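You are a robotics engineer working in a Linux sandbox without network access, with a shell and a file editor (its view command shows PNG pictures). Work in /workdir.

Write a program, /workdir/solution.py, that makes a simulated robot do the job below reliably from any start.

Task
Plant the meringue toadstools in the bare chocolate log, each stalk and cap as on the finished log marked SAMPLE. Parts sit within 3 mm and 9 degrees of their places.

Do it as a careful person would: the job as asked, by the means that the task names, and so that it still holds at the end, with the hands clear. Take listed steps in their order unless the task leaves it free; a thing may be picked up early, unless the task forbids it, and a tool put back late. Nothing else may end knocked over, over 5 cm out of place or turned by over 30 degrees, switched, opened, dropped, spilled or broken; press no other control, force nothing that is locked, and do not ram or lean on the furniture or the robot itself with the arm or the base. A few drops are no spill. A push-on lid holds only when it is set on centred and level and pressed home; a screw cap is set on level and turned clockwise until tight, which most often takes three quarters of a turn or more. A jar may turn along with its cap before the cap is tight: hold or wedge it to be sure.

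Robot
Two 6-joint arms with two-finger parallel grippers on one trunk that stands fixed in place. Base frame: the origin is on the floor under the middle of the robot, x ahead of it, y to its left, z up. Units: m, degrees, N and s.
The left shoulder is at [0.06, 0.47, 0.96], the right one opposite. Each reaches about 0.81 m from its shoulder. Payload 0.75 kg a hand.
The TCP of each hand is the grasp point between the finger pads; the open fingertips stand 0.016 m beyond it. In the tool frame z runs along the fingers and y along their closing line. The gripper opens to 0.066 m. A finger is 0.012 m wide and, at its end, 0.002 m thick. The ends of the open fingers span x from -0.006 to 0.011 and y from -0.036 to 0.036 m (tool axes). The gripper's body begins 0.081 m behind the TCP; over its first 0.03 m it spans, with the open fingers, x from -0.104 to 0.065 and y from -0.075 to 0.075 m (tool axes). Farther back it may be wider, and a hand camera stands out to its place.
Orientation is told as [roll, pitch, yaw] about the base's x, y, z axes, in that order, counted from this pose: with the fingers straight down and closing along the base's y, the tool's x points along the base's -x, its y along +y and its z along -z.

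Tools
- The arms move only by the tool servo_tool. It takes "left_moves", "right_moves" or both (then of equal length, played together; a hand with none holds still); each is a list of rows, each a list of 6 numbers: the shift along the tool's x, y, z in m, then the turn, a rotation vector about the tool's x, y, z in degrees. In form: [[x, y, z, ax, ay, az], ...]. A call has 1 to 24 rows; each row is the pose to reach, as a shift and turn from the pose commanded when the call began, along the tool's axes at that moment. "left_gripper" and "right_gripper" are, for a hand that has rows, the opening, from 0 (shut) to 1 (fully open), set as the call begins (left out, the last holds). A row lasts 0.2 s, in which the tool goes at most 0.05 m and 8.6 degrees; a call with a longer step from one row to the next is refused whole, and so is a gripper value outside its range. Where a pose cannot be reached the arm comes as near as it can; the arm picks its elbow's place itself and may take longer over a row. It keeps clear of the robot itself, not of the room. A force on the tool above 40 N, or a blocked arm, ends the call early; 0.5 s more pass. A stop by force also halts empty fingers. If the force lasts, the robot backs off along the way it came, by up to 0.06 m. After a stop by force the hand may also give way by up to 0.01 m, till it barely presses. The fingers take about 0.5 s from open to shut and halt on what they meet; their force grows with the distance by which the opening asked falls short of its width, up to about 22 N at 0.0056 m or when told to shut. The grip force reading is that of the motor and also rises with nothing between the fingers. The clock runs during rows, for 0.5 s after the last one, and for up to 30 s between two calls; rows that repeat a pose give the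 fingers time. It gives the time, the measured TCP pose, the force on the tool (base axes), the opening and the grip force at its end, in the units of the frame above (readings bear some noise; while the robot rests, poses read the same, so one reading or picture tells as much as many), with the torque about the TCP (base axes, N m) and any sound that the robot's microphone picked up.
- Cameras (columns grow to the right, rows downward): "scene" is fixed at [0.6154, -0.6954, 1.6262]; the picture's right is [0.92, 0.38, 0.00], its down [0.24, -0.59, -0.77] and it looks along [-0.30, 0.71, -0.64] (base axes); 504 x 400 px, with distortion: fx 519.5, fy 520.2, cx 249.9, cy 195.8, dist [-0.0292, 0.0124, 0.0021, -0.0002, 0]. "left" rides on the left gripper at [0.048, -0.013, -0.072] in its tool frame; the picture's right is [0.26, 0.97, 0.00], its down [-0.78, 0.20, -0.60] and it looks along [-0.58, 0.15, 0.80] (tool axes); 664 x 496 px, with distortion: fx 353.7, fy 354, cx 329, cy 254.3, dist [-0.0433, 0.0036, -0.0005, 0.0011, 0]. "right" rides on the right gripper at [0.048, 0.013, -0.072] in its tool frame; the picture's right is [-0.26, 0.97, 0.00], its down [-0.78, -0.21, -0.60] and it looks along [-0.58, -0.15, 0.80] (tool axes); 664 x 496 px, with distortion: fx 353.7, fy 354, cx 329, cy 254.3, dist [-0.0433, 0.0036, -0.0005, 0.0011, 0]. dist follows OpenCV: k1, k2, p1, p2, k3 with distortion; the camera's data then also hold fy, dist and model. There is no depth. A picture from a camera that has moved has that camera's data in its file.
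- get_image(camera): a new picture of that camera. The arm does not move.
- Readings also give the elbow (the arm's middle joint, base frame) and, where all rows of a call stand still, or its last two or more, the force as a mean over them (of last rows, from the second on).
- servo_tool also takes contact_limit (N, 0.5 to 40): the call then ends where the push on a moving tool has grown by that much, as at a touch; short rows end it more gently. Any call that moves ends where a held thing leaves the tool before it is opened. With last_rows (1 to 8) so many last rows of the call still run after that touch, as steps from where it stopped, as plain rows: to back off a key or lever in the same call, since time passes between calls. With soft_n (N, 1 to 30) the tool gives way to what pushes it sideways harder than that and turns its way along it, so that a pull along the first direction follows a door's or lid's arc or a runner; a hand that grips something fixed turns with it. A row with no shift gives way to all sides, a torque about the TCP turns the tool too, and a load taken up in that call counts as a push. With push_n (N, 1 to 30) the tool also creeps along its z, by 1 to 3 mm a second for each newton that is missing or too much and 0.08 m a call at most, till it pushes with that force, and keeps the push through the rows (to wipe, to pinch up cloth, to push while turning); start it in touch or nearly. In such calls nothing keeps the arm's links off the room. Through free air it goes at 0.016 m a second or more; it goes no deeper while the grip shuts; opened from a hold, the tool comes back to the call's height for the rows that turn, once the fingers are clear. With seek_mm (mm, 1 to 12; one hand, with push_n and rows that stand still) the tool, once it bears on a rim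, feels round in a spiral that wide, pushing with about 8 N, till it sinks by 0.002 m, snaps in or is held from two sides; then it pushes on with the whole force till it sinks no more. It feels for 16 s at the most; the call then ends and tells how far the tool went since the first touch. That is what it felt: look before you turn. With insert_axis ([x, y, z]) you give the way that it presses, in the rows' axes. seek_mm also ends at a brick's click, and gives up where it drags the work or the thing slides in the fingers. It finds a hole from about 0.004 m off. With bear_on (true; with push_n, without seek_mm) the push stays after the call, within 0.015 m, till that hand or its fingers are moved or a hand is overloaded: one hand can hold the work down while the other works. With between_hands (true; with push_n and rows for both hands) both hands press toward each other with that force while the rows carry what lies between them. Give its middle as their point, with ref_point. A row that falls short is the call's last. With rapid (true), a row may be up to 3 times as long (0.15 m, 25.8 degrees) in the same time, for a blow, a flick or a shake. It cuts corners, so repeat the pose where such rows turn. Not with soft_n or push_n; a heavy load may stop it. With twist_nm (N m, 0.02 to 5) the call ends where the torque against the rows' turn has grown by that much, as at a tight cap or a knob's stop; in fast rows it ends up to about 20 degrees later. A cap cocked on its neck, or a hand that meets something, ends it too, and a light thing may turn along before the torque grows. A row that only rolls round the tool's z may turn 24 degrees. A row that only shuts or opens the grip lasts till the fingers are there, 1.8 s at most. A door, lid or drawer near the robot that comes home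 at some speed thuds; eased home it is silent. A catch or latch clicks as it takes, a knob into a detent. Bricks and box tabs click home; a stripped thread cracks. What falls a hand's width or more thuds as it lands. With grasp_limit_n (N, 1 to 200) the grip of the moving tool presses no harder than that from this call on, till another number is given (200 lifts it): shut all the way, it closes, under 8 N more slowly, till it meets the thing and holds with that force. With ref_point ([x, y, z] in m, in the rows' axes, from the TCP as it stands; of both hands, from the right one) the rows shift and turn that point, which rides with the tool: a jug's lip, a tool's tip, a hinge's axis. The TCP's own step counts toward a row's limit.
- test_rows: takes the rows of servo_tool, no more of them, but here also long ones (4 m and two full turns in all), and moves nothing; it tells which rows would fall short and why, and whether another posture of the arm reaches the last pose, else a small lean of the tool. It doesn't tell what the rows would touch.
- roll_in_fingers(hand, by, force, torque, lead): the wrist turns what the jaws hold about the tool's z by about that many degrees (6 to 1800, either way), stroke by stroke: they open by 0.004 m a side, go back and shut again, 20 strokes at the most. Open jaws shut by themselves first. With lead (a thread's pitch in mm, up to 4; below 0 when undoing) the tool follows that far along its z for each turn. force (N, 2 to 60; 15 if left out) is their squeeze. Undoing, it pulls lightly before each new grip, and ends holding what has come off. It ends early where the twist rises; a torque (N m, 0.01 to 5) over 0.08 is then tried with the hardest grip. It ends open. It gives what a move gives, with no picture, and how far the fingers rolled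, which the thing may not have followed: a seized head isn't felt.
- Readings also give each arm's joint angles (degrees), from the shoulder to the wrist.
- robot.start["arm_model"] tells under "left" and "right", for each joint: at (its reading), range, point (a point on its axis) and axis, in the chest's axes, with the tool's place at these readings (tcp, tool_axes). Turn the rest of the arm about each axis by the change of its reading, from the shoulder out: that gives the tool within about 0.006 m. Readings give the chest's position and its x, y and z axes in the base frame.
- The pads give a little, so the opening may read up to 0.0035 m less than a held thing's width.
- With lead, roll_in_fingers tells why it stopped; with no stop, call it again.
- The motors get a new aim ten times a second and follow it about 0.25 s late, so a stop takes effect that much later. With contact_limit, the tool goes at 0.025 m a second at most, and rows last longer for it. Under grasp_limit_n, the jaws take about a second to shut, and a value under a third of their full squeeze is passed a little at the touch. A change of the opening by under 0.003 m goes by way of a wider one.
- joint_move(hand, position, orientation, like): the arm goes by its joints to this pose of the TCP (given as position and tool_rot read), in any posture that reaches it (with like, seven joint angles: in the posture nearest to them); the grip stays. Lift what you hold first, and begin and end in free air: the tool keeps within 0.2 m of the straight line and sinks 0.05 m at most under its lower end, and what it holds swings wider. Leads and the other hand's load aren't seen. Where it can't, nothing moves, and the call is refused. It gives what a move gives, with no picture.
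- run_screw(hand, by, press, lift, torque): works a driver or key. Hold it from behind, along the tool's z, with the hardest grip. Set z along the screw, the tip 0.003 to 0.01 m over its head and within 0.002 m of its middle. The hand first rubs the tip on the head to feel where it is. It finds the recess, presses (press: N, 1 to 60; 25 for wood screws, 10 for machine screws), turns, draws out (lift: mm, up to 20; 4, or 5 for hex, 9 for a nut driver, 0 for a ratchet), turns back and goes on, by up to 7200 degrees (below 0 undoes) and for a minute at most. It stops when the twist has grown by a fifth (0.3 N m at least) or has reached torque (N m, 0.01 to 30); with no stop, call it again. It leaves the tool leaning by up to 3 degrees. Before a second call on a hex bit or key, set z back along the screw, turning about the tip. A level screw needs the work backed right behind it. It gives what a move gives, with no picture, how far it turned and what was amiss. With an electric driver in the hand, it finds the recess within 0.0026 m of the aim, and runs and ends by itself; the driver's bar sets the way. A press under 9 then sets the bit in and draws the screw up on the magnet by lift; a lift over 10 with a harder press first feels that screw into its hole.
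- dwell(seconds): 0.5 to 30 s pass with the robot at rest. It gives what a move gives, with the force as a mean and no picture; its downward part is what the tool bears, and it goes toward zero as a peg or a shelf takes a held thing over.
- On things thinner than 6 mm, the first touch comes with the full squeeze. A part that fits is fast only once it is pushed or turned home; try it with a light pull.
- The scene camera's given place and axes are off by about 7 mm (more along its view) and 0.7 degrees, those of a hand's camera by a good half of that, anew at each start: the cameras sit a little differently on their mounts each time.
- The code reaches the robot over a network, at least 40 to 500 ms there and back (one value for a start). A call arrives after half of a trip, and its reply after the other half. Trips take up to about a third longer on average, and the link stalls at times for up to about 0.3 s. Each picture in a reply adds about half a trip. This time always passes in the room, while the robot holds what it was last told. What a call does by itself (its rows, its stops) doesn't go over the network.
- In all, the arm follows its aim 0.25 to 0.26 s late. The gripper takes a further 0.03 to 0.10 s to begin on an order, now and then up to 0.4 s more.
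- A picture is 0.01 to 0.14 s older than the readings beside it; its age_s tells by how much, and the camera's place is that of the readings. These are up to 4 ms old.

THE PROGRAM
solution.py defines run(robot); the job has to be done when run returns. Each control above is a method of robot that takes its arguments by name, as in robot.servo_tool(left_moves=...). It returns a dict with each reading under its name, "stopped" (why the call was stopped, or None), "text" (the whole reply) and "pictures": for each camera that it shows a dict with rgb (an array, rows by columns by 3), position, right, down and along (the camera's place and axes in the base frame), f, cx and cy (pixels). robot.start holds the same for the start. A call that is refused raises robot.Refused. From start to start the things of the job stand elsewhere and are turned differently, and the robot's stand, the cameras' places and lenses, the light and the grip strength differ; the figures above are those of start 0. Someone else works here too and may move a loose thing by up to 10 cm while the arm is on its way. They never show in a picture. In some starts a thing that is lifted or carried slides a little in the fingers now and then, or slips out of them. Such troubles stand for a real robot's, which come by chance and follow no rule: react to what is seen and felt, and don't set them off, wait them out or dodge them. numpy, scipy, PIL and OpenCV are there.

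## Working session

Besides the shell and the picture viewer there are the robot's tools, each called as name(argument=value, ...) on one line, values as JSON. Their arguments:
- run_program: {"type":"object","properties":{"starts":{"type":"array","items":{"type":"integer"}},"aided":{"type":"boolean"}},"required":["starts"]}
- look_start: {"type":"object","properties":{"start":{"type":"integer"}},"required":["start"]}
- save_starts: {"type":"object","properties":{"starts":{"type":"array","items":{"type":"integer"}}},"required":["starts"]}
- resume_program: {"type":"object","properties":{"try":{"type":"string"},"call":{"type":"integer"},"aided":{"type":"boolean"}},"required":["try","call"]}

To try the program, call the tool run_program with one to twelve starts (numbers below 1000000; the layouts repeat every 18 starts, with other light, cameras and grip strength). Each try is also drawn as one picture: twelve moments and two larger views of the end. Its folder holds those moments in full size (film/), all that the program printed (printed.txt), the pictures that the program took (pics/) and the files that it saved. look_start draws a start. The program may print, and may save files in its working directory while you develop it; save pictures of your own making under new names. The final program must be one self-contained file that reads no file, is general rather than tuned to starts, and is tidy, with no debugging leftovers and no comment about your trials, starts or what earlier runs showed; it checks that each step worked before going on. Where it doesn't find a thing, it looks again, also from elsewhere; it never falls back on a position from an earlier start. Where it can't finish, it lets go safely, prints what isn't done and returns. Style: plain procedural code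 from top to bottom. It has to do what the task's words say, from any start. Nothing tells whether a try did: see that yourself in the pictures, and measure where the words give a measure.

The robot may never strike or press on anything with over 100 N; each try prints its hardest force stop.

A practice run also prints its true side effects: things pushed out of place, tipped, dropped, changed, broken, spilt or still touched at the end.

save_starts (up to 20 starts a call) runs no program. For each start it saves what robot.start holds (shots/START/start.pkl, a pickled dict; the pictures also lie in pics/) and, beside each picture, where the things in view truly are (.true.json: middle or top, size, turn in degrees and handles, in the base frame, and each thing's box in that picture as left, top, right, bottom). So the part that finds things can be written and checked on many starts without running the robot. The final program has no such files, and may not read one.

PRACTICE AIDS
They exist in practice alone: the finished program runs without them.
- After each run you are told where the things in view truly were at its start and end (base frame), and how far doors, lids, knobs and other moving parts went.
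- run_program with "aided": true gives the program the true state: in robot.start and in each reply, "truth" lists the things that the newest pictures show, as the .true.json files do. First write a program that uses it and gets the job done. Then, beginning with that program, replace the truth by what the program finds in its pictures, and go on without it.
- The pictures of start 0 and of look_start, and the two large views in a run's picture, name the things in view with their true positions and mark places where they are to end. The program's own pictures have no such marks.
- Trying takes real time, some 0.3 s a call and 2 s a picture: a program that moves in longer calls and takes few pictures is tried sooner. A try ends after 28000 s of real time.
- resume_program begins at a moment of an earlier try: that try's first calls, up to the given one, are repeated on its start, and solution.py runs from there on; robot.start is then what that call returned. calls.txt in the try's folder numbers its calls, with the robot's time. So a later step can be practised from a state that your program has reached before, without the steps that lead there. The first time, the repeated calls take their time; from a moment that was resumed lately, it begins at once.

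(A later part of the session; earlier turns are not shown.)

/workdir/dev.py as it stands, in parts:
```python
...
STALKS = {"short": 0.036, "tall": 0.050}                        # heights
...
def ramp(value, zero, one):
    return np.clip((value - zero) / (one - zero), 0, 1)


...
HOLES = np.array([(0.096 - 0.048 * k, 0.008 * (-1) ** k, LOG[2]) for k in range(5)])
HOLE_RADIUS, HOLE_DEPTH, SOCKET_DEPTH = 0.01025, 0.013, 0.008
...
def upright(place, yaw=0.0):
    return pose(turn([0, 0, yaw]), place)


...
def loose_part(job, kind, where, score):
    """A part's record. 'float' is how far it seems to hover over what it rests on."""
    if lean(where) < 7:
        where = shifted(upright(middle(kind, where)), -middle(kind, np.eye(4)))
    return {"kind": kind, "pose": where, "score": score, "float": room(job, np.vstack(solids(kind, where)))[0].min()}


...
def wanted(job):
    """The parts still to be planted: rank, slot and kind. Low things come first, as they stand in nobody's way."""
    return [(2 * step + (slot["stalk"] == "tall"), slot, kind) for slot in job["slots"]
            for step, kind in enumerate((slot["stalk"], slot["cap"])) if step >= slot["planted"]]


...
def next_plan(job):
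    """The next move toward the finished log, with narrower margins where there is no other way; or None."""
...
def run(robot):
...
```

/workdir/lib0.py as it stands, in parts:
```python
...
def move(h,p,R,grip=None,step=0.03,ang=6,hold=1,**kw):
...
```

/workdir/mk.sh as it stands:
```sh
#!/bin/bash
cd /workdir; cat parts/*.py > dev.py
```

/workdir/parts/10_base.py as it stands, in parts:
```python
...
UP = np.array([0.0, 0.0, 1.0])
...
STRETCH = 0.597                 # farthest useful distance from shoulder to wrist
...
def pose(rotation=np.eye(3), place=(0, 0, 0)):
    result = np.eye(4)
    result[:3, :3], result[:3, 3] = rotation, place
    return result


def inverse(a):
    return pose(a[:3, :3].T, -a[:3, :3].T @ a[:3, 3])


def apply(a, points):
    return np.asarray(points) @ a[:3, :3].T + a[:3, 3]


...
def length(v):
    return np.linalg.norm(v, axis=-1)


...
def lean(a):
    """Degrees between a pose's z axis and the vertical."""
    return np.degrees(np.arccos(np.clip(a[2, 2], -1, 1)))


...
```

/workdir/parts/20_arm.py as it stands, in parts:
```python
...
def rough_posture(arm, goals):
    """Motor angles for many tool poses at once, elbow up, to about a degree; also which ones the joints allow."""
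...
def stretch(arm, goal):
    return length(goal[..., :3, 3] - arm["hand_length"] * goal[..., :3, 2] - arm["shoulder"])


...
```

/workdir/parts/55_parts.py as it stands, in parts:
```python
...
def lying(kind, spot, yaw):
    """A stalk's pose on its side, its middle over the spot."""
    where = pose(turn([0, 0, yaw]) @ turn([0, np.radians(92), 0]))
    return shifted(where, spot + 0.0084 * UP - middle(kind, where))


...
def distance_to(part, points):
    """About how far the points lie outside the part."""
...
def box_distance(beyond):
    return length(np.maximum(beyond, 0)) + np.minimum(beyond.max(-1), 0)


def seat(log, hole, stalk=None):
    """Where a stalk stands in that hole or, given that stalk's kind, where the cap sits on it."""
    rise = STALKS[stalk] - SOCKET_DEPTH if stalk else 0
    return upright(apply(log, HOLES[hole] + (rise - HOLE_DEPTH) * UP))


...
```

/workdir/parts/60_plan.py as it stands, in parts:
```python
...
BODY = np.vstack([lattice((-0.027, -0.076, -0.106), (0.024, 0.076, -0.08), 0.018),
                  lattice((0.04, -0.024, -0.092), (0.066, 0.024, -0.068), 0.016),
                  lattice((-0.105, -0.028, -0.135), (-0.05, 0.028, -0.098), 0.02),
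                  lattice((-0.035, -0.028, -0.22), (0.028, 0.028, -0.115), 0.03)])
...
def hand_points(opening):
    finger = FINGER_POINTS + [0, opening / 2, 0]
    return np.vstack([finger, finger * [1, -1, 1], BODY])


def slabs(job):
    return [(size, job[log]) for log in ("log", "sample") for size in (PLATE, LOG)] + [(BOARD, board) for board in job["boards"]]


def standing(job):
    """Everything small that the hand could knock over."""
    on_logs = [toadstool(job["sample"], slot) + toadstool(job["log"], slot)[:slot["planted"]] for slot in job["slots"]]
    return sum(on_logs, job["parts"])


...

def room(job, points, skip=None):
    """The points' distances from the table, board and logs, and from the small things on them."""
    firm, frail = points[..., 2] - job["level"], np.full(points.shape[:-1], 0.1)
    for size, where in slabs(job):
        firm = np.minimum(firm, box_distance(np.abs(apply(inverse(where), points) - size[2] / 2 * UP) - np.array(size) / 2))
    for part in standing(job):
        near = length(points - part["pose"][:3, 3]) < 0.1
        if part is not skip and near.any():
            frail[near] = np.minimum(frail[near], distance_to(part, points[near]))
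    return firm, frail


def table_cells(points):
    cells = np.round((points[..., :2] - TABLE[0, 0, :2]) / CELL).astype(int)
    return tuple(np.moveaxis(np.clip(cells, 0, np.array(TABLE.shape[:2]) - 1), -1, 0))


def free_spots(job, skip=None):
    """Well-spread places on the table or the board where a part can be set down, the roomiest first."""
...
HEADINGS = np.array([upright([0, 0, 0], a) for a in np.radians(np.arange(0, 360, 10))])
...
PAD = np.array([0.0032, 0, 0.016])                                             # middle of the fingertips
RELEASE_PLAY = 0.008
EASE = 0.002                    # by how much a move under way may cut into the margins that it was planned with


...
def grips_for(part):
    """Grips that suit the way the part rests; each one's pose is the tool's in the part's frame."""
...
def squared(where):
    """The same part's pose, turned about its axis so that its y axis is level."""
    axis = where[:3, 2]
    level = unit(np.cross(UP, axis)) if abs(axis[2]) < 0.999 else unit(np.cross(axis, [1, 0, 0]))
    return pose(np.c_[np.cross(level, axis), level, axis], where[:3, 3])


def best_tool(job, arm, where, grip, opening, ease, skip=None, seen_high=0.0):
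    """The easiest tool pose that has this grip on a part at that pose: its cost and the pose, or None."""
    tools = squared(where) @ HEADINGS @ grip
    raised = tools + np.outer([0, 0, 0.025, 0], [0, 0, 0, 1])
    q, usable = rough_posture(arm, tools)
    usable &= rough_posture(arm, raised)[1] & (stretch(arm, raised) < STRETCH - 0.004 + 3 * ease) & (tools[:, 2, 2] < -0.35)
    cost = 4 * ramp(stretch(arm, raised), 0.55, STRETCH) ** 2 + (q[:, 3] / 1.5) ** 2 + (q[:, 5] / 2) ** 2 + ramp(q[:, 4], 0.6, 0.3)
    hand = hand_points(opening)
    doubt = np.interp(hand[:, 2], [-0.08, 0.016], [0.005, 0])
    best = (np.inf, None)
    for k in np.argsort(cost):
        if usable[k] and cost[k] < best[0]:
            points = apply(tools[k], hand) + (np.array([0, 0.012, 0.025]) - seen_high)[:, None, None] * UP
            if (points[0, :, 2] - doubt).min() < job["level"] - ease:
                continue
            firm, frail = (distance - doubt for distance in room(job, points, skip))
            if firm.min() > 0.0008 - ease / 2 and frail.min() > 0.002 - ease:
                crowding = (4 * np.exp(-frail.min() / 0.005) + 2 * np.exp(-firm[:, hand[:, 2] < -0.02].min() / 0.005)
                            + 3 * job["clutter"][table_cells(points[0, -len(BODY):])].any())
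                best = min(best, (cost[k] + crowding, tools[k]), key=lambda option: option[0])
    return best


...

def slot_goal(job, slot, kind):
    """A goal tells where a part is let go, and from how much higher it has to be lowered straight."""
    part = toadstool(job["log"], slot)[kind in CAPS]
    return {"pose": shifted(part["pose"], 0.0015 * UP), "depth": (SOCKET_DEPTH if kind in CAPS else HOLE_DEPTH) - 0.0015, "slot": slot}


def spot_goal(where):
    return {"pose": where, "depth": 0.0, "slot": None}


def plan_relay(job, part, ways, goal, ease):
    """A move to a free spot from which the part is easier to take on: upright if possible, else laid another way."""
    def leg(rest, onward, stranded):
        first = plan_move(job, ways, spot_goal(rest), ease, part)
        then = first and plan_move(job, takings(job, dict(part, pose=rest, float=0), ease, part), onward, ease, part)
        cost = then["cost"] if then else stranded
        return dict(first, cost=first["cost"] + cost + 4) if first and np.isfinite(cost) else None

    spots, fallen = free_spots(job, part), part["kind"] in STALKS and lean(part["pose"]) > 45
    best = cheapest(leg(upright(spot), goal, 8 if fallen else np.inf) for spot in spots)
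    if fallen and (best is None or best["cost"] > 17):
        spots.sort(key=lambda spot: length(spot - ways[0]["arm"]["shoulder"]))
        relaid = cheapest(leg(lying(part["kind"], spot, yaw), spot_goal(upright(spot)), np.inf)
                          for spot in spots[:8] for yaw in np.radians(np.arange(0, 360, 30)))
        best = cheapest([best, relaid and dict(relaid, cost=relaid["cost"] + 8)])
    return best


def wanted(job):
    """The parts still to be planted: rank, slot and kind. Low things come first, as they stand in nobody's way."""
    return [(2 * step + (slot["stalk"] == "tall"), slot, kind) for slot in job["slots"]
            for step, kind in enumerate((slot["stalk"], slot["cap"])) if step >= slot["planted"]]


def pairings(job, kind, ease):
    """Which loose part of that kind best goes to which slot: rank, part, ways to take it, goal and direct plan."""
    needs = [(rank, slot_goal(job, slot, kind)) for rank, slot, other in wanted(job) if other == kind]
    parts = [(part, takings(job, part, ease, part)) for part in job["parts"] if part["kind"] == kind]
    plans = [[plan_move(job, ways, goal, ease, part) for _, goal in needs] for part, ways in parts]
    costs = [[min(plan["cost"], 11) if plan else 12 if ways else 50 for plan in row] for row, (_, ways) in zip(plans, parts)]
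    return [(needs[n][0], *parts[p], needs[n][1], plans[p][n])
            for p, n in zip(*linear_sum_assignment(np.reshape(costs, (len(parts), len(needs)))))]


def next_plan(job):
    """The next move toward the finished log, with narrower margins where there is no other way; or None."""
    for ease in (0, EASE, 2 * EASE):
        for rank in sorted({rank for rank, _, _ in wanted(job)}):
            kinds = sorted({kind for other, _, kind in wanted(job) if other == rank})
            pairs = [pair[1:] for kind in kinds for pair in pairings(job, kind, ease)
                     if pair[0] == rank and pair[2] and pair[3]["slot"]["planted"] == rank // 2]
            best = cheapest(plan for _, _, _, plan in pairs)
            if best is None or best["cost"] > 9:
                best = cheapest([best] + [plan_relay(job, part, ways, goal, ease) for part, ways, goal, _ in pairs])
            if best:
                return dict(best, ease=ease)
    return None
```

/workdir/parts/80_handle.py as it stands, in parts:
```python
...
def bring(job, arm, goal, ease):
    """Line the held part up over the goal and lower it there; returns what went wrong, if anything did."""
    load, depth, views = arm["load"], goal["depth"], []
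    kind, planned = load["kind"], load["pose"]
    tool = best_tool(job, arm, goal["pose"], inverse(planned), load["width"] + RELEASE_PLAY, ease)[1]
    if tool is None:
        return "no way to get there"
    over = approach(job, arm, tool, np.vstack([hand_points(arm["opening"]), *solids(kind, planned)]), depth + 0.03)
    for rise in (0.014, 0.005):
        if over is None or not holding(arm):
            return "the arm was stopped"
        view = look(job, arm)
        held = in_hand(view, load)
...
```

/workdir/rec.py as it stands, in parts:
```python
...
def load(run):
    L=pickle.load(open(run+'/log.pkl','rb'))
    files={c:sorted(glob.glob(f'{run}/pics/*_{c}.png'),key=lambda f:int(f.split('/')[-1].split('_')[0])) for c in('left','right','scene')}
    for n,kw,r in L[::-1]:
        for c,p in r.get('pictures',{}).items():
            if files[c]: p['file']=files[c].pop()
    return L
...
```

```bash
    set_opening(job, arm, arm["load"]["width"] + RELEASE_PLAY)
    arm["load"], tool = None, true_tool(arm)
    back, over = lookout(job, tool, hand_points(arm["opening"]), 0.04)
    glide(job, arm, shifted(tool, 0.012 * UP), over, back, step=0.012)


def confirm(job, arm, kind, goal):
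    """Look whether the part has stayed at its goal, and note it there."""
    view, slot = look(job, arm), goal["slot"]
    if slot is None:
        where, score = refit([view], kind, goal["pose"], 0.012, resting_spread(goal["pose"]))
        job["parts"].append(loose_part(job, kind, where, score))
        return score > 1.2
    meant = toadstool(job["log"], slot)[kind in CAPS]["pose"]
    where, score = refit([view], kind, meant, 0.002, np.r_[0.0015, 0.0015, 0.001, [0.04] * 3], SUNK * (kind in STALKS))
    slot["planted"] += 1
    return score > 1.1 and misfit(kind, where, meant) < 1.5


def resting_goals(job, arm, ease):
    """Free spots where the held part can be set down, the easiest first."""
    load, spots = arm["load"], free_spots(job)
    rests = [(0, upright(spot)) for spot in spots]
    rests += [(5, lying(load["kind"], spot, yaw)) for spot in spots for yaw in np.arange(6) * np.pi / 3 if load["kind"] in STALKS]
    costs = [extra + best_tool(job, arm, where, inverse(load["pose"]), load["width"] + RELEASE_PLAY, ease)[0] for extra, where in rests]
    return [spot_goal(rests[k][1]) for k in np.argsort(costs) if np.isfinite(costs[k])]


def deliver(job, arm, goal, ease):
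    """Take the held part to its goal; failing that to a free spot, and failing that back to where it was."""
    kind, others = arm["load"]["kind"], None
    for attempt in range(10):
        trouble = bring(job, arm, goal, ease)
        if not holding(arm):
            arm["load"] = None
            return "it slipped out of the fingers"
        if trouble is None:
            let_go(job, arm)
            return None if confirm(job, arm, kind, goal) else "it didn't stay where it was put"
        print(name_of(kind) + ":", trouble)
        if trouble in ("no way to get there", "things have been moved") or attempt % 4 == 3:
            job["failures"].append((arm["hand"], kind))
            others = resting_goals(job, arm, ease) if others is None or not others else others
            if not others:
                break
            goal = others.pop(0)
    put_back(job, arm)
    return "it had to be put back"


def put_back(job, arm):
    home = shifted(arm["load"]["home"], 0.002 * UP)
    over = approach(job, arm, home, np.vstack([hand_points(arm["opening"]), *solids(arm["load"]["kind"], arm["load"]["pose"])]), 0.04)
    glide(job, arm, *[over][over is None:], home)
    let_go(job, arm)


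EOF
cat > parts/90_main.py <<'EOF'
# ---------------------------------------------------------------- the job

MOST_MOVES, MOST_SURVEYS = 45, 12


def name_of(kind):
    return kind + (" cap" if kind in CAPS else " stalk")


def carry_out(job, plan):
    """One move of one part. After any trouble but a slight shift, all that was known is in doubt."""
    arm, kind = plan["arm"], plan["part"]["kind"]
    trouble = pick(job, plan) or deliver(job, arm, plan["goal"], plan["ease"] + EASE)
    if trouble:
        print(name_of(kind) + ":", trouble)
        job["sure"] &= trouble == "it isn't quite where it was"
        job["failures"].append((arm["hand"], kind))


def plant_all(job):
    """Plant part by part until a fresh survey shows the log complete, or nothing more can be done."""
    fresh, idle_surveys = True, 0
    for _ in range(MOST_MOVES):
        plan = next_plan(job) if job["sure"] else None
        if plan:
            carry_out(job, plan)
            fresh, idle_surveys = False, 0
        elif (fresh and not wanted(job)) or idle_surveys >= len(VARIATIONS) or job["surveys"] >= MOST_SURVEYS:
            return
        else:
            look_again(job)
            fresh, idle_surveys = True, idle_surveys + 1


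def run(robot):
    job = {"robot": robot, "arms": {hand: make_arm(robot.start, hand) for hand in HANDS}, "surveys": 0,
           "boards": [], "failures": [], "chance": np.random.default_rng(0)}
    if not get_to_know(job):
        print("not done: the two logs couldn't be made out, so nothing was planted")
        return
    plant_all(job)
    for arm in job["arms"].values():
        park(job, arm)
    for _, slot, kind in wanted(job):
        print("not done: the %s for hole %d" % (name_of(kind), slot["hole"] + 1))
    if not wanted(job):
        print("all five toadstools are planted as on the sample")
EOF
python - <<'EOF'
s=open('/workdir/parts/20_arm.py').read()
s=s.replace('"tool": tool, "errors": np.zeros(14), "opening": FULL_OPENING}','"tool": tool, "errors": np.zeros(14), "parked": True, "load": None}')
open('/workdir/parts/20_arm.py','w').write(s)
s=open('/workdir/parts/50_logs.py').read()
s=s.replace("return fit_edges(views, edges, guess, spread, (14, 8, 5, 3))","return fit_edges(views, edges, guess, spread, (14, 8, 5, 3))[0]")
open('/workdir/parts/50_logs.py','w').write(s)
EOF
./mk.sh; python -m pyflakes dev.py 2>/dev/null; cat > an17.py <<'EOF'
from data import *; import time
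for name,arms,views,pts,T in surveys():
    t=time.time()
    for a in arms.values(): a.update(parked=True,load=None)
    for v in views:
        for k in list(v):
            if k not in ("arm","q","camera","opening","rgb","focal","centre","dist"): del v[k]
    for a in arms.values():
        own=[v for v in views if v['arm'] is a]
        if 'wood' not in a: calibrate_fingers(a,own); learn_wood(a,own)
    job={"robot":None,"arms":arms,"surveys":1,"boards":[],"failures":[],"chance":np.random.default_rng(0),"level":table_level(pts)}
    logs=find_fixtures(job,views); print(name,read_sample(job,views,logs)); t1=time.time(); take_stock(job,views)
    print(' ',[(p['kind'][:3],round(p['score'],2),round(p['float']*1e3,1),round(lean(p['pose']))) for p in job['parts']],len(job['parts']),len(free_spots(job)),round(t1-t),round(time.time()-t1))
    pickle.dump(job,open(f'v/job_{name}.pkl','wb'))
EOF
python an17.py 2>&1 | sed 's/np.float..//g'
```

```text
sample: yellow on tall, red on short, brown on tall, yellow on short, red on tall
009_start10 True
  [('sho', (1.89), (0.1), 0), ('tal', (1.68), (-1.1), 0), ('tal', (1.86), (-2.4), 94), ('tal', (1.58), (-1.3), 0), ('sho', (1.54), (-0.6), 0), ('yel', (1.88), (-0.5), 0), ('yel', (1.89), (-0.5), 0), ('bro', (1.67), (-0.7), 0), ('red', (1.9), (-0.4), 0), ('red', (1.8), (-1.6), 0)] 10 20 11 35
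sample: yellow on tall, red on short, brown on tall, yellow on short, red on tall
009_start2 True
  [('tal', (1.9), (-0.3), 0), ('tal', (1.88), (0.5), 94), ('sho', (1.53), (-1.4), 0), ('tal', (1.83), (1.1), 94), ('sho', (1.55), (-1.3), 0), ('yel', (1.87), (-1.4), 0), ('yel', (1.87), (-0.4), 0), ('bro', (1.7), (0.4), 0), ('red', (1.86), (-1.8), 0), ('red', (1.82), (-0.8), 0)] 10 11 9 29
sample: yellow on tall, red on short, brown on tall, yellow on short, red on tall
009_start3 True
  [('sho', (1.77), (0.2), 0), ('tal', (1.8), (-0.2), 0), ('tal', (1.66), (0.2), 0), ('sho', (1.71), (-0.2), 0), ('tal', (1.46), (0.2), 0), ('yel', (1.9), (-0.3), 0), ('yel', (1.83), (-0.8), 0), ('bro', (1.61), (0.9), 0), ('red', (1.87), (-0.1), 0), ('red', (1.8), (-0.2), 0)] 10 20 9 26
sample: yellow on tall, red on short, brown on tall, yellow on short, red on tall
009_start4 True
  [('tal', (1.65), (0.7), 0), ('tal', (1.71), (0.0), 0), ('tal', (1.53), (-0.2), 0), ('sho', (1.85), (-0.4), 90), ('sho', (1.86), (-0.5), 91), ('yel', (1.87), (-0.1), 0), ('yel', (1.82), (-0.8), 14), ('bro', (1.57), (0.3), 0), ('red', (1.86), (-0.3), 0), ('red', (1.87), (-0.2), 0)] 10 18 10 30
sample: yellow on tall, red on short, brown on tall, yellow on short, red on tall
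009_start5 True
  [('sho', (1.73), (1.1), 0), ('sho', (1.86), (-0.0), 101), ('tal', (1.63), (1.1), 0), ('tal', (1.61), (1.1), 0), ('tal', (1.5), (0.1), 0), ('yel', (1.85), (0.6), 0), ('yel', (1.87), (0.3), 19), ('bro', (1.73), (0.7), 0), ('red', (1.86), (0.1), 0), ('red', (1.84), (0.3), 0)] 10 11 10 27
sample: yellow on tall, red on short, brown on tall, yellow on short, red on tall
009_start8 True
  [('sho', (1.75), (0.6), 0), ('tal', (1.85), (1.5), 0), ('tal', (1.74), (0.9), 0), ('tal', (1.8), (0.1), 95), ('sho', (1.73), (1.0), 90), ('yel', (1.87), (0.0), 0), ('yel', (1.89), (1.6), 0), ('bro', (1.66), (0.1), 0), ('red', (1.81), (-0.2), 0), ('red', (1.83), (-0.8), 14)] 10 19 9 31
```

```bash
cd /workdir
cat > an9.py <<'EOF'
from data import *; import time,sys
def tilt_of(pl): g=pl['grip']['pose']; return np.degrees(np.arctan2(g[0,2],-g[2,2]))
def dry(job,quiet=False):
    t=time.time(); n=0; out=[]
    while wanted(job) and n<25:
        pl=next_plan(job); n+=1
        if pl is None: out.append('NONE '+str([(p['kind'],p['pose'][:2,3],round(lean(p['pose']))) for p in job['parts']])); break
        p,g=pl['part'],pl['goal']; job['parts']=[o for o in job['parts'] if o is not p]
        if g['slot']: g['slot']['planted']+=1; to=str(g['slot']['hole'])
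        else: job['parts'].append(loose_part(job,p['kind'],g['pose'],1.8)); to='%s(%.2f,%.2f)'%('lay' if lean(g['pose'])>45 else 'up',*g['pose'][:2,3])
        out.append('%s%s>%s %s %.1f t%.0f%s%s'%(p['kind'][:3],'~'*(lean(p['pose'])>45),to,pl['arm']['hand'][0],pl['cost'],tilt_of(pl),'E'*(pl['grip']['cost']==4),' ease'*int(pl['ease']/.002)))
    print(n,'moves %.0fs'%(time.time()-t),'; '.join(out))
if __name__=='__main__':
    for f in sorted(glob.glob('v/job_*')):
        job=pickle.load(open(f,'rb')); print(f,end=' '); dry(job)
EOF
python an9.py
```

```text
v/job_009_start10.pkl Traceback (most recent call last):
  File "/workdir/an9.py", line 15, in <module>
    job=pickle.load(open(f,'rb')); print(f,end=' '); dry(job)
                                                     ~~~^^^^^
  File "/workdir/an9.py", line 11, in dry
    out.append('%s%s>%s %s %.1f t%.0f%s%s'%(p['kind'][:3],'~'*(lean(p['pose'])>45),to,pl['arm']['hand'][0],pl['cost'],tilt_of(pl),'E'*(pl['grip']['cost']==4),' ease'*int(pl['ease']/.002)))
                                                          ~~~^^~~~~~~~~~~~~~~~~~~~
TypeError: can't multiply sequence by non-int of type 'numpy.bool'
```

```bash
cd /workdir; sed -i "s/'~'\*(lean(p\['pose'\])>45)/'~'*int(lean(p['pose'])>45)/" an9.py; python an9.py
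```

```text
Still running in the background as job /tmp/bash_jobs.1000/b9cfffe76933 (pid 3193).
```

```bash
cat /tmp/bash_jobs.1000/b9cfffe76933/stdout; kill -- -$(cat /tmp/bash_jobs.1000/b9cfffe76933/pid); cd /workdir; cat > prof.py <<'EOF'
from an9 import *; import cProfile,pstats
job=pickle.load(open('v/job_009_start3.pkl','rb'))
cProfile.run('dry(job)','v/prof'); pstats.Stats('v/prof').sort_stats('cumtime').print_stats(16)
EOF
timeout 500 python prof.py | cut -c1-400
```

```text
10 moves 24s sho>1 l 0.6 t30; sho>3 l 1.2 t40; tal>0 l 0.3 t25; tal>2 l 0.9 t30; tal>4 r 1.8 t45; red>1 l 1.7 t30; yel>3 l 2.5 t40; yel>0 l 0.4 t30; bro>2 l 1.3 t35; red>4 l 2.1 t45
Mon Dec 21 22:01:49 2026    v/prof

         3076421 function calls (3076413 primitive calls) in 23.737 seconds

   Ordered by: cumulative time
   List reduced from 180 to 16 due to restriction <16>

   ncalls  tottime  percall  cumtime  percall filename:lineno(function)
        1    0.000    0.000   23.737   23.737 {built-in method builtins.exec}
        1    0.000    0.000   23.737   23.737 <string>:1(<module>)
        1    0.002    0.002   23.737   23.737 /workdir/an9.py:3(dry)
       10    0.001    0.000   23.735    2.373 /workdir/dev.py:1128(next_plan)
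       14    0.001    0.000   23.734    1.695 /workdir/dev.py:1118(pairings)
     1510    0.950    0.001   23.575    0.016 /workdir/dev.py:1030(best_tool)
       21    0.043    0.002   20.270    0.965 /workdir/dev.py:1057(takings)
     2929    3.805    0.001   18.478    0.006 /workdir/dev.py:960(room)
   196629    7.020    0.000    7.020    0.000 {method 'reduce' of 'numpy.ufunc' objects}
    96749    0.310    0.000    7.018    0.000 /workdir/dev.py:61(length)
    21122    0.486    0.000    3.771    0.000 /workdir/dev.py:897(box_distance)
       37    0.006    0.000    3.459    0.093 /workdir/dev.py:1072(plan_move)
     2929    0.065    0.000    2.999    0.001 /workdir/dev.py:944(standing)
    29311    0.101    0.000    2.925    0.000 /workdir/dev.py:907(toadstool)
    58622    0.491    0.000    2.824    0.000 /workdir/dev.py:901(seat)
```

```bash
cd /workdir; python - <<'EOF'
s=open('parts/10_base.py').read()
s=s.replace("return np.linalg.norm(v, axis=-1)","return np.sqrt(np.einsum(\"...i,...i\", v, v))")
open('parts/10_base.py','w').write(s)
s=open('parts/55_parts.py').read()
s=s.replace("return upright(apply(log, HOLES[hole] + (rise - HOLE_DEPTH) * UP))","return pose(place=apply(log, HOLES[hole] + (rise - HOLE_DEPTH) * UP))")
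s=s.replace("return length(np.maximum(beyond, 0)) + np.minimum(beyond.max(-1), 0)","return length(np.maximum(beyond, 0)) + np.minimum(np.moveaxis(beyond, -1, 0).copy().max(0), 0)")
open('parts/55_parts.py','w').write(s)
s=open('parts/60_plan.py').read()
a,b=s.index('def room('),s.index('def table_cells')
s=s[:a]+'''def room(job, points, skip=None):
    """The points' distances from the table, board and logs, and from the small things on them, up to 3 cm."""
    firm, frail = np.minimum(points[..., 2] - job["level"], 0.03), np.full(points.shape[:-1], 0.03)
    for size, where in slabs(job):
        low = points[..., 2] < where[2, 3] + size[2] + 0.03
        beyond = np.abs(apply(inverse(where), points[low]) - size[2] / 2 * UP) - np.array(size) / 2
        firm[low] = np.minimum(firm[low], box_distance(beyond))
    for part in standing(job):
        near = length(points - part["pose"][:3, 3]) < STALKS.get(part["kind"], 0.025) + 0.03
        if part is not skip and near.any():
            frail[near] = np.minimum(frail[near], distance_to(part, points[near]))
    return firm, frail


'''+s[b:]
a,b=s.index('def best_tool('),s.index('def slot_goal')
s=s[:a]+'''def tool_options(job, arm, where, grips, ease):
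    """For each grip on a part at that pose, the tool poses all round it and how hard they are for the arm."""
    tools = (squared(where) @ HEADINGS @ np.array(grips)[:, None]).reshape(-1, 4, 4)
    raised = tools + np.outer([0, 0, 0.025, 0], [0, 0, 0, 1])
    lowest = (tools[:, 2, :3] @ BODY.T).min(1) + tools[:, 2, 3]
    usable = (stretch(arm, raised) < STRETCH - 0.004 + 3 * ease) & (tools[:, 2, 2] < -0.35) & (lowest > job["level"] + 0.004)
    cost = np.full(len(tools), np.inf)
    if usable.any():
        q, allowed = rough_posture(arm, tools[usable])
        effort = (4 * ramp(stretch(arm, raised[usable]), 0.55, STRETCH) ** 2 + (q[:, 3] / 1.5) ** 2 + (q[:, 5] / 2) ** 2
                  + ramp(q[:, 4], 0.6, 0.3))
        cost[usable] = np.where(allowed & rough_posture(arm, raised[usable])[1], effort, np.inf)
    return list(zip(tools.reshape(len(grips), -1, 4, 4), cost.reshape(len(grips), -1)))


def best_tool(job, tools, cost, opening, ease, skip=None, seen_high=0.0):
    """The easiest of these tool poses that has room, also on the way down to it: its cost and the pose, or None."""
    hand = hand_points(opening)
    doubt = np.interp(hand[:, 2], [-0.08, 0.016], [0.005, 0])
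    best = (np.inf, None)
    for k in np.argsort(cost):
        if not cost[k] < best[0]:
            break
        points = apply(tools[k], hand) + (np.array([0, 0.012, 0.025]) - seen_high)[:, None, None] * UP
        if (points[0, :, 2] - doubt).min() > job["level"] - ease:
            firm, frail = (distance - doubt for distance in room(job, points, skip))
            if firm.min() > 0.0008 - ease / 2 and frail.min() > 0.002 - ease:
                crowding = (4 * np.exp(-frail.min() / 0.005) + 2 * np.exp(-firm[:, hand[:, 2] < -0.02].min() / 0.005)
                            + 3 * job["clutter"][table_cells(points[0, -len(BODY):])].any())
                best = min(best, (cost[k] + crowding, tools[k]), key=lambda option: option[0])
    return best


def leaving(job, arm, where, ease):
    """The easiest tool pose that has the held part at that pose: its cost and the pose, or None."""
    options = tool_options(job, arm, where, [inverse(arm["load"]["pose"])], ease)[0]
    return best_tool(job, *options, arm["load"]["width"] + RELEASE_PLAY, ease)


def cheapest(plans):
    return min(filter(None, plans), key=lambda plan: plan["cost"], default=None)


def plan_move(job, part, goal, ease, skip, limit=np.inf):
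    """The easiest way for one hand to take the part to the goal, or None if there is none under the limit."""
    grips, options, best = grips_for(part), [], None
    for arm in job["arms"].values():
        failures = job["failures"].count((arm["hand"], part["kind"]))
        ends = [tool_options(job, arm, where, [grip["pose"] for grip in grips], ease) for where in (part["pose"], goal["pose"])]
        for grip, takes, gives in zip(grips, *ends):
            cost = grip["cost"] + failures * job["chance"].uniform(0, 3)
            options.append((cost + takes[1].min() + gives[1].min(), cost, arm, grip, takes, gives))
    for least, cost, arm, grip, takes, gives in sorted(options, key=lambda option: option[0]):
        if not least < limit:
            break
        cost += best_tool(job, *gives, grip["width"] + RELEASE_PLAY, ease, skip)[0]
        for play, pinch in ((0.014, 0), (0.008, 1)):
            if cost + pinch + takes[1].min() < limit:
                opening = grip["width"] + play
                taking, tool = best_tool(job, *takes, opening, ease, skip, np.clip(part["float"], -0.002, 0.002))
                if cost + pinch + taking < limit:
                    limit = cost + pinch + taking
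                    best = {"cost": limit, "part": part, "goal": goal, "arm": arm, "grip": grip, "tool": tool,
                            "opening": opening, "ease": ease}
    return best


'''+s[b:]
a,b=s.index('def plan_relay('),s.index('def wanted')
s=s[:a]+'''def plan_relay(job, part, goal, ease, limit):
    """A move to a free spot from which the part is easier to take on: upright if possible, else laid another way."""
    spots, fallen, best = free_spots(job, part), part["kind"] in STALKS and lean(part["pose"]) > 45, None
    stages = [(upright(spot), goal, EXTRA_MOVE, 8 if fallen else np.inf) for spot in spots]
    if fallen:
        stages += [(lying(part["kind"], spot, yaw), spot_goal(upright(spot)), 3 * EXTRA_MOVE, np.inf)
                   for yaw in np.radians(np.arange(0, 360, 45)) for spot in spots]
    for rest, onward, extra, stranded in stages:
        first = limit > extra + 2 and plan_move(job, part, spot_goal(rest), ease, part, limit - extra)
        if first:
            then = plan_move(job, dict(part, pose=rest, float=0), onward, ease, part, limit - extra - first["cost"])
            cost = first["cost"] + extra + (then["cost"] if then else stranded)
            if cost < limit:
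                best, limit = dict(first, cost=cost), cost - 0.5
    return best


'''+s[b:]
a=s.index('def pairings(')
s=s[:a]+'''def pairings(job, kind, ease):
    """Which loose part of that kind best goes to which slot: rank, part, goal and the plan of a direct move."""
    needs = [(rank, slot_goal(job, slot, kind)) for rank, slot, other in wanted(job) if other == kind]
    parts = [part for part in job["parts"] if part["kind"] == kind]
    plans = [[plan_move(job, part, goal, ease, part) for _, goal in needs] for part in parts]
    costs = [[(min(plan["cost"], 11) if plan else 12) + 100 * max(0, 1.45 - part["score"]) for plan in row]
             for row, part in zip(plans, parts)]
    return [(needs[n][0], parts[p], needs[n][1], plans[p][n])
            for p, n in zip(*linear_sum_assignment(np.reshape(costs, (len(parts), len(needs)))))]


def next_plan(job):
    """The next move toward the finished log, with narrower margins where there is no other way; or None."""
    for ease in (0, EASE, 2 * EASE):
        for rank in sorted({rank for rank, _, _ in wanted(job)}):
            kinds = sorted({kind for other, _, kind in wanted(job) if other == rank})
            pairs = [pair[1:] for kind in kinds for pair in pairings(job, kind, ease)
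                     if pair[0] == rank and pair[2]["slot"]["planted"] == rank // 2]
            best = cheapest(plan for _, _, plan in pairs)
            if best is None or best["cost"] > 2 * EXTRA_MOVE:
                for part, goal, _ in pairs:
                    best = plan_relay(job, part, goal, ease, best["cost"] if best else np.inf) or best
            if best:
                return best
    return None


'''
s=s.replace("RELEASE_PLAY = 0.008\n","RELEASE_PLAY = 0.008\nEXTRA_MOVE = 4                  # costs are in points; an easy move has about one\n")
open('parts/60_plan.py','w').write(s)
s=open('parts/80_handle.py').read()
s=s.replace('best_tool(job, arm, goal["pose"], inverse(planned), load["width"] + RELEASE_PLAY, ease)[1]','leaving(job, arm, goal["pose"], ease)[1]')
s=s.replace('best_tool(job, arm, where, inverse(load["pose"]), load["width"] + RELEASE_PLAY, ease)[0]','leaving(job, arm, where, ease)[0]')
open('parts/80_handle.py','w').write(s)
EOF
./mk.sh; timeout 550 python -u an9.py
```

```text
v/job_009_start10.pkl 10 moves 2s sho>1 r 0.1 t20; sho>3 r 0.6 t35; tal>0 r 0.1 t20; tal>2 r 0.5 t30; tal~>4 l 2.2 t55; red>1 r 0.7 t25; yel>3 r 1.5 t35; yel>0 r 0.2 t20; bro>2 r 2.0 t45; red>4 l 2.0 t40
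v/job_009_start2.pkl 11 moves 3s sho>3 l 0.1 t20; sho>1 l 0.5 t35; tal>4 l 2.3 t40; tal~>0 r 2.4 t55; tal~>up(0.41,0.02) r 7.0 t55; tal>2 l 0.4 t30; yel>3 l 0.3 t20; red>1 l 1.4 t35; red>4 l 0.2 t20; bro>2 l 0.9 t30; yel>0 l 1.9 t45
v/job_009_start3.pkl 10 moves 2s sho>1 l 0.7 t30; sho>3 l 1.3 t40; tal>0 l 0.3 t25; tal>2 l 1.0 t30; tal>4 r 1.9 t45; red>1 l 1.8 t30; yel>3 l 2.5 t40; yel>0 l 0.4 t30; bro>2 l 1.4 t35; red>4 l 2.2 t45
v/job_009_start4.pkl 12 moves 85s sho~>lay(0.29,0.08) l 15.8 t100; sho~>3 l 2.3 t55; sho~>lay(0.41,-0.27) r 16.0 t100; sho~>1 r 1.9 t55; tal>2 r 1.1 t35; tal>4 l 1.7 t40; tal>0 r 5.2 t55; red>1 r 0.5 t30; yel>3 r 1.1 t30; red>4 r 1.5 t45; yel>0 r 1.5 t35; bro>2 r 1.6 t35
v/job_009_start5.pkl 11 moves 29s sho>1 r 0.2 t25; sho~>lay(0.35,0.08) l 15.8 t-110; sho~>3 l 2.2 t50; tal>0 r 0.2 t25; tal>4 l 0.4 t30; tal>2 r 1.1 t35; red>1 r 0.8 t30; yel>3 r 2.1 t40; yel>0 r 0.3 t25; red>4 l 1.1 t30; bro>2 l 3.8 t45
v/job_009_start8.pkl 12 moves 26s sho>1 l 1.1 t35; sho~>up(0.36,0.03) r 8.3 t50; sho>3 l 1.7 t40; tal>0 l 0.2 t25; tal>4 l 2.5 t50; tal~>lay(0.35,0.01) r 15.5 t120; tal~>2 l 1.9 t50; red>1 l 1.7 t35; yel>3 l 3.6 t40; yel>0 l 0.4 t30; bro>2 l 1.7 t35; red>4 l 3.2 t50
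```

```bash
cd /workdir; ls; wc -l parts/*.py; cat mk.sh; cat solution.py; cat rec.py
```

```text
__pycache__
an1.py
an10.py
an11.py
an12.py
an13.py
an14.py
an15.py
an16.py
an17.py
an2.py
an3.py
an4.py
an5.py
an6.py
an7.py
an8.py
an9.py
data.py
dev.py
kin.py
lib0.py
mk.sh
mont.py
parts
pics
plot.py
prof.py
reach.py
rec.py
runs
sfm.py
shots
solution.py
start0
truths.txt
v
vis0.py
   89 parts/10_base.py
  213 parts/20_arm.py
   50 parts/30_cam.py
  130 parts/35_finger.py
  111 parts/40_calib.py
   25 parts/42_shapes.py
   91 parts/45_tones.py
   81 parts/50_logs.py
  129 parts/55_parts.py
  240 parts/60_plan.py
   31 parts/70_survey.py
  127 parts/75_scene.py
  285 parts/80_handle.py
   47 parts/90_main.py
 1649 total
#!/bin/bash
cd /workdir; cat parts/*.py > dev.py
import sys; sys.path.insert(0,'/workdir')
from dev import *
import rec,pickle,time
np.set_printoptions(precision=1,suppress=True,linewidth=200)
def run(robot):
    robot=rec.Rec(robot)
    try: go(robot)
    finally: robot.save()
def go(robot):
    job=pickle.load(open('/workdir/runs/010_start1/job.pkl','rb')); arms=job['arms']
    job['parts']=[p for p in job['parts'] if p['score']>1.4]
    job['robot']=robot
    for group in ('short','tall','cshort','ctall'):
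        wanted=[(s,s['stalk'] if group[0]!='c' else s['cap']) for s in job['slots'] if group.endswith(s['stalk'])]
        while wanted:
            plans=[(plan_move(job,p,target_of(job,s,k)),s,k,p) for s,k in wanted for p in job['parts'] if p['kind']==k]
            ok=[x for x in plans if x[0]]
            if not ok: print('no plan'); return
            pl,s,k,p=min(ok,key=lambda x:x[0]['cost']); print('%s%d %s %.1f t%.0f o%.0f call %d'%(k,s['hole'],pl['arm']['hand'][0],pl['cost'],np.degrees(np.arctan2(pl['grip'][0,2],-pl['grip'][2,2])),pl['opening']*1000,len(robot.log)))
            held=pick(job,pl)
            if held is None: return
            plant(job,pl['arm'],s,k,held,pl['end'])
            wanted=[w for w in wanted if w[0] is not s]
    for a in arms.values(): park(job,a)
"""dev only: records calls; replays them."""
import pickle,copy,glob,numpy as np
from PIL import Image
class Rec:
    def __init__(s,robot):
        s.r=robot;s.start=robot.start;s.Refused=robot.Refused;s.log=[('start',{},s.strip(robot.start))];s.last=robot.start
    def strip(s,r):
        r=dict(r);r['pictures']={k:{a:b for a,b in v.items() if a!='rgb'} for k,v in r.get('pictures',{}).items()};return r
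    def __getattr__(s,n):
        def f(**kw):
            try: r=getattr(s.r,n)(**kw)
            except s.r.Refused as e:
                s.log.append((n,kw,{'refused':str(e)}));raise
            s.log.append((n,kw,s.strip(r)));s.last=r;return r
        return f
    def save(s): pickle.dump(s.log,open('log.pkl','wb'))
def load(run):
    L=pickle.load(open(run+'/log.pkl','rb'))
    files={c:sorted(glob.glob(f'{run}/pics/*_{c}.png'),key=lambda f:int(f.split('/')[-1].split('_')[0])) for c in('left','right','scene')}
    for n,kw,r in L[::-1]:
        for c,p in r.get('pictures',{}).items():
            if files[c]: p['file']=files[c].pop()
    return L
def withrgb(r):
    r=dict(r);r['pictures']={c:dict(p,rgb=np.array(Image.open(p['file']).convert('RGB'))) for c,p in r.get('pictures',{}).items() if 'file' in p};return r
class End(BaseException):pass
class Replay:
    class Refused(Exception):pass
    def __init__(s,run):
        s.L=load(run);s.i=1;s.start=withrgb(s.L[0][2]);s.last=s.start
    def __getattr__(s,n):
        def f(**kw):
            if s.i>=len(s.L): raise End('end of log')
            m,k,r=s.L[s.i]
            if m!=n or (n=='get_image' and k!=kw): raise End(f'diverged at call {s.i}: {n} vs {m}')
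            s.i+=1
            if 'refused' in r: raise s.Refused(r['refused'])
            s.last=withrgb(r);return s.last
        return f
```

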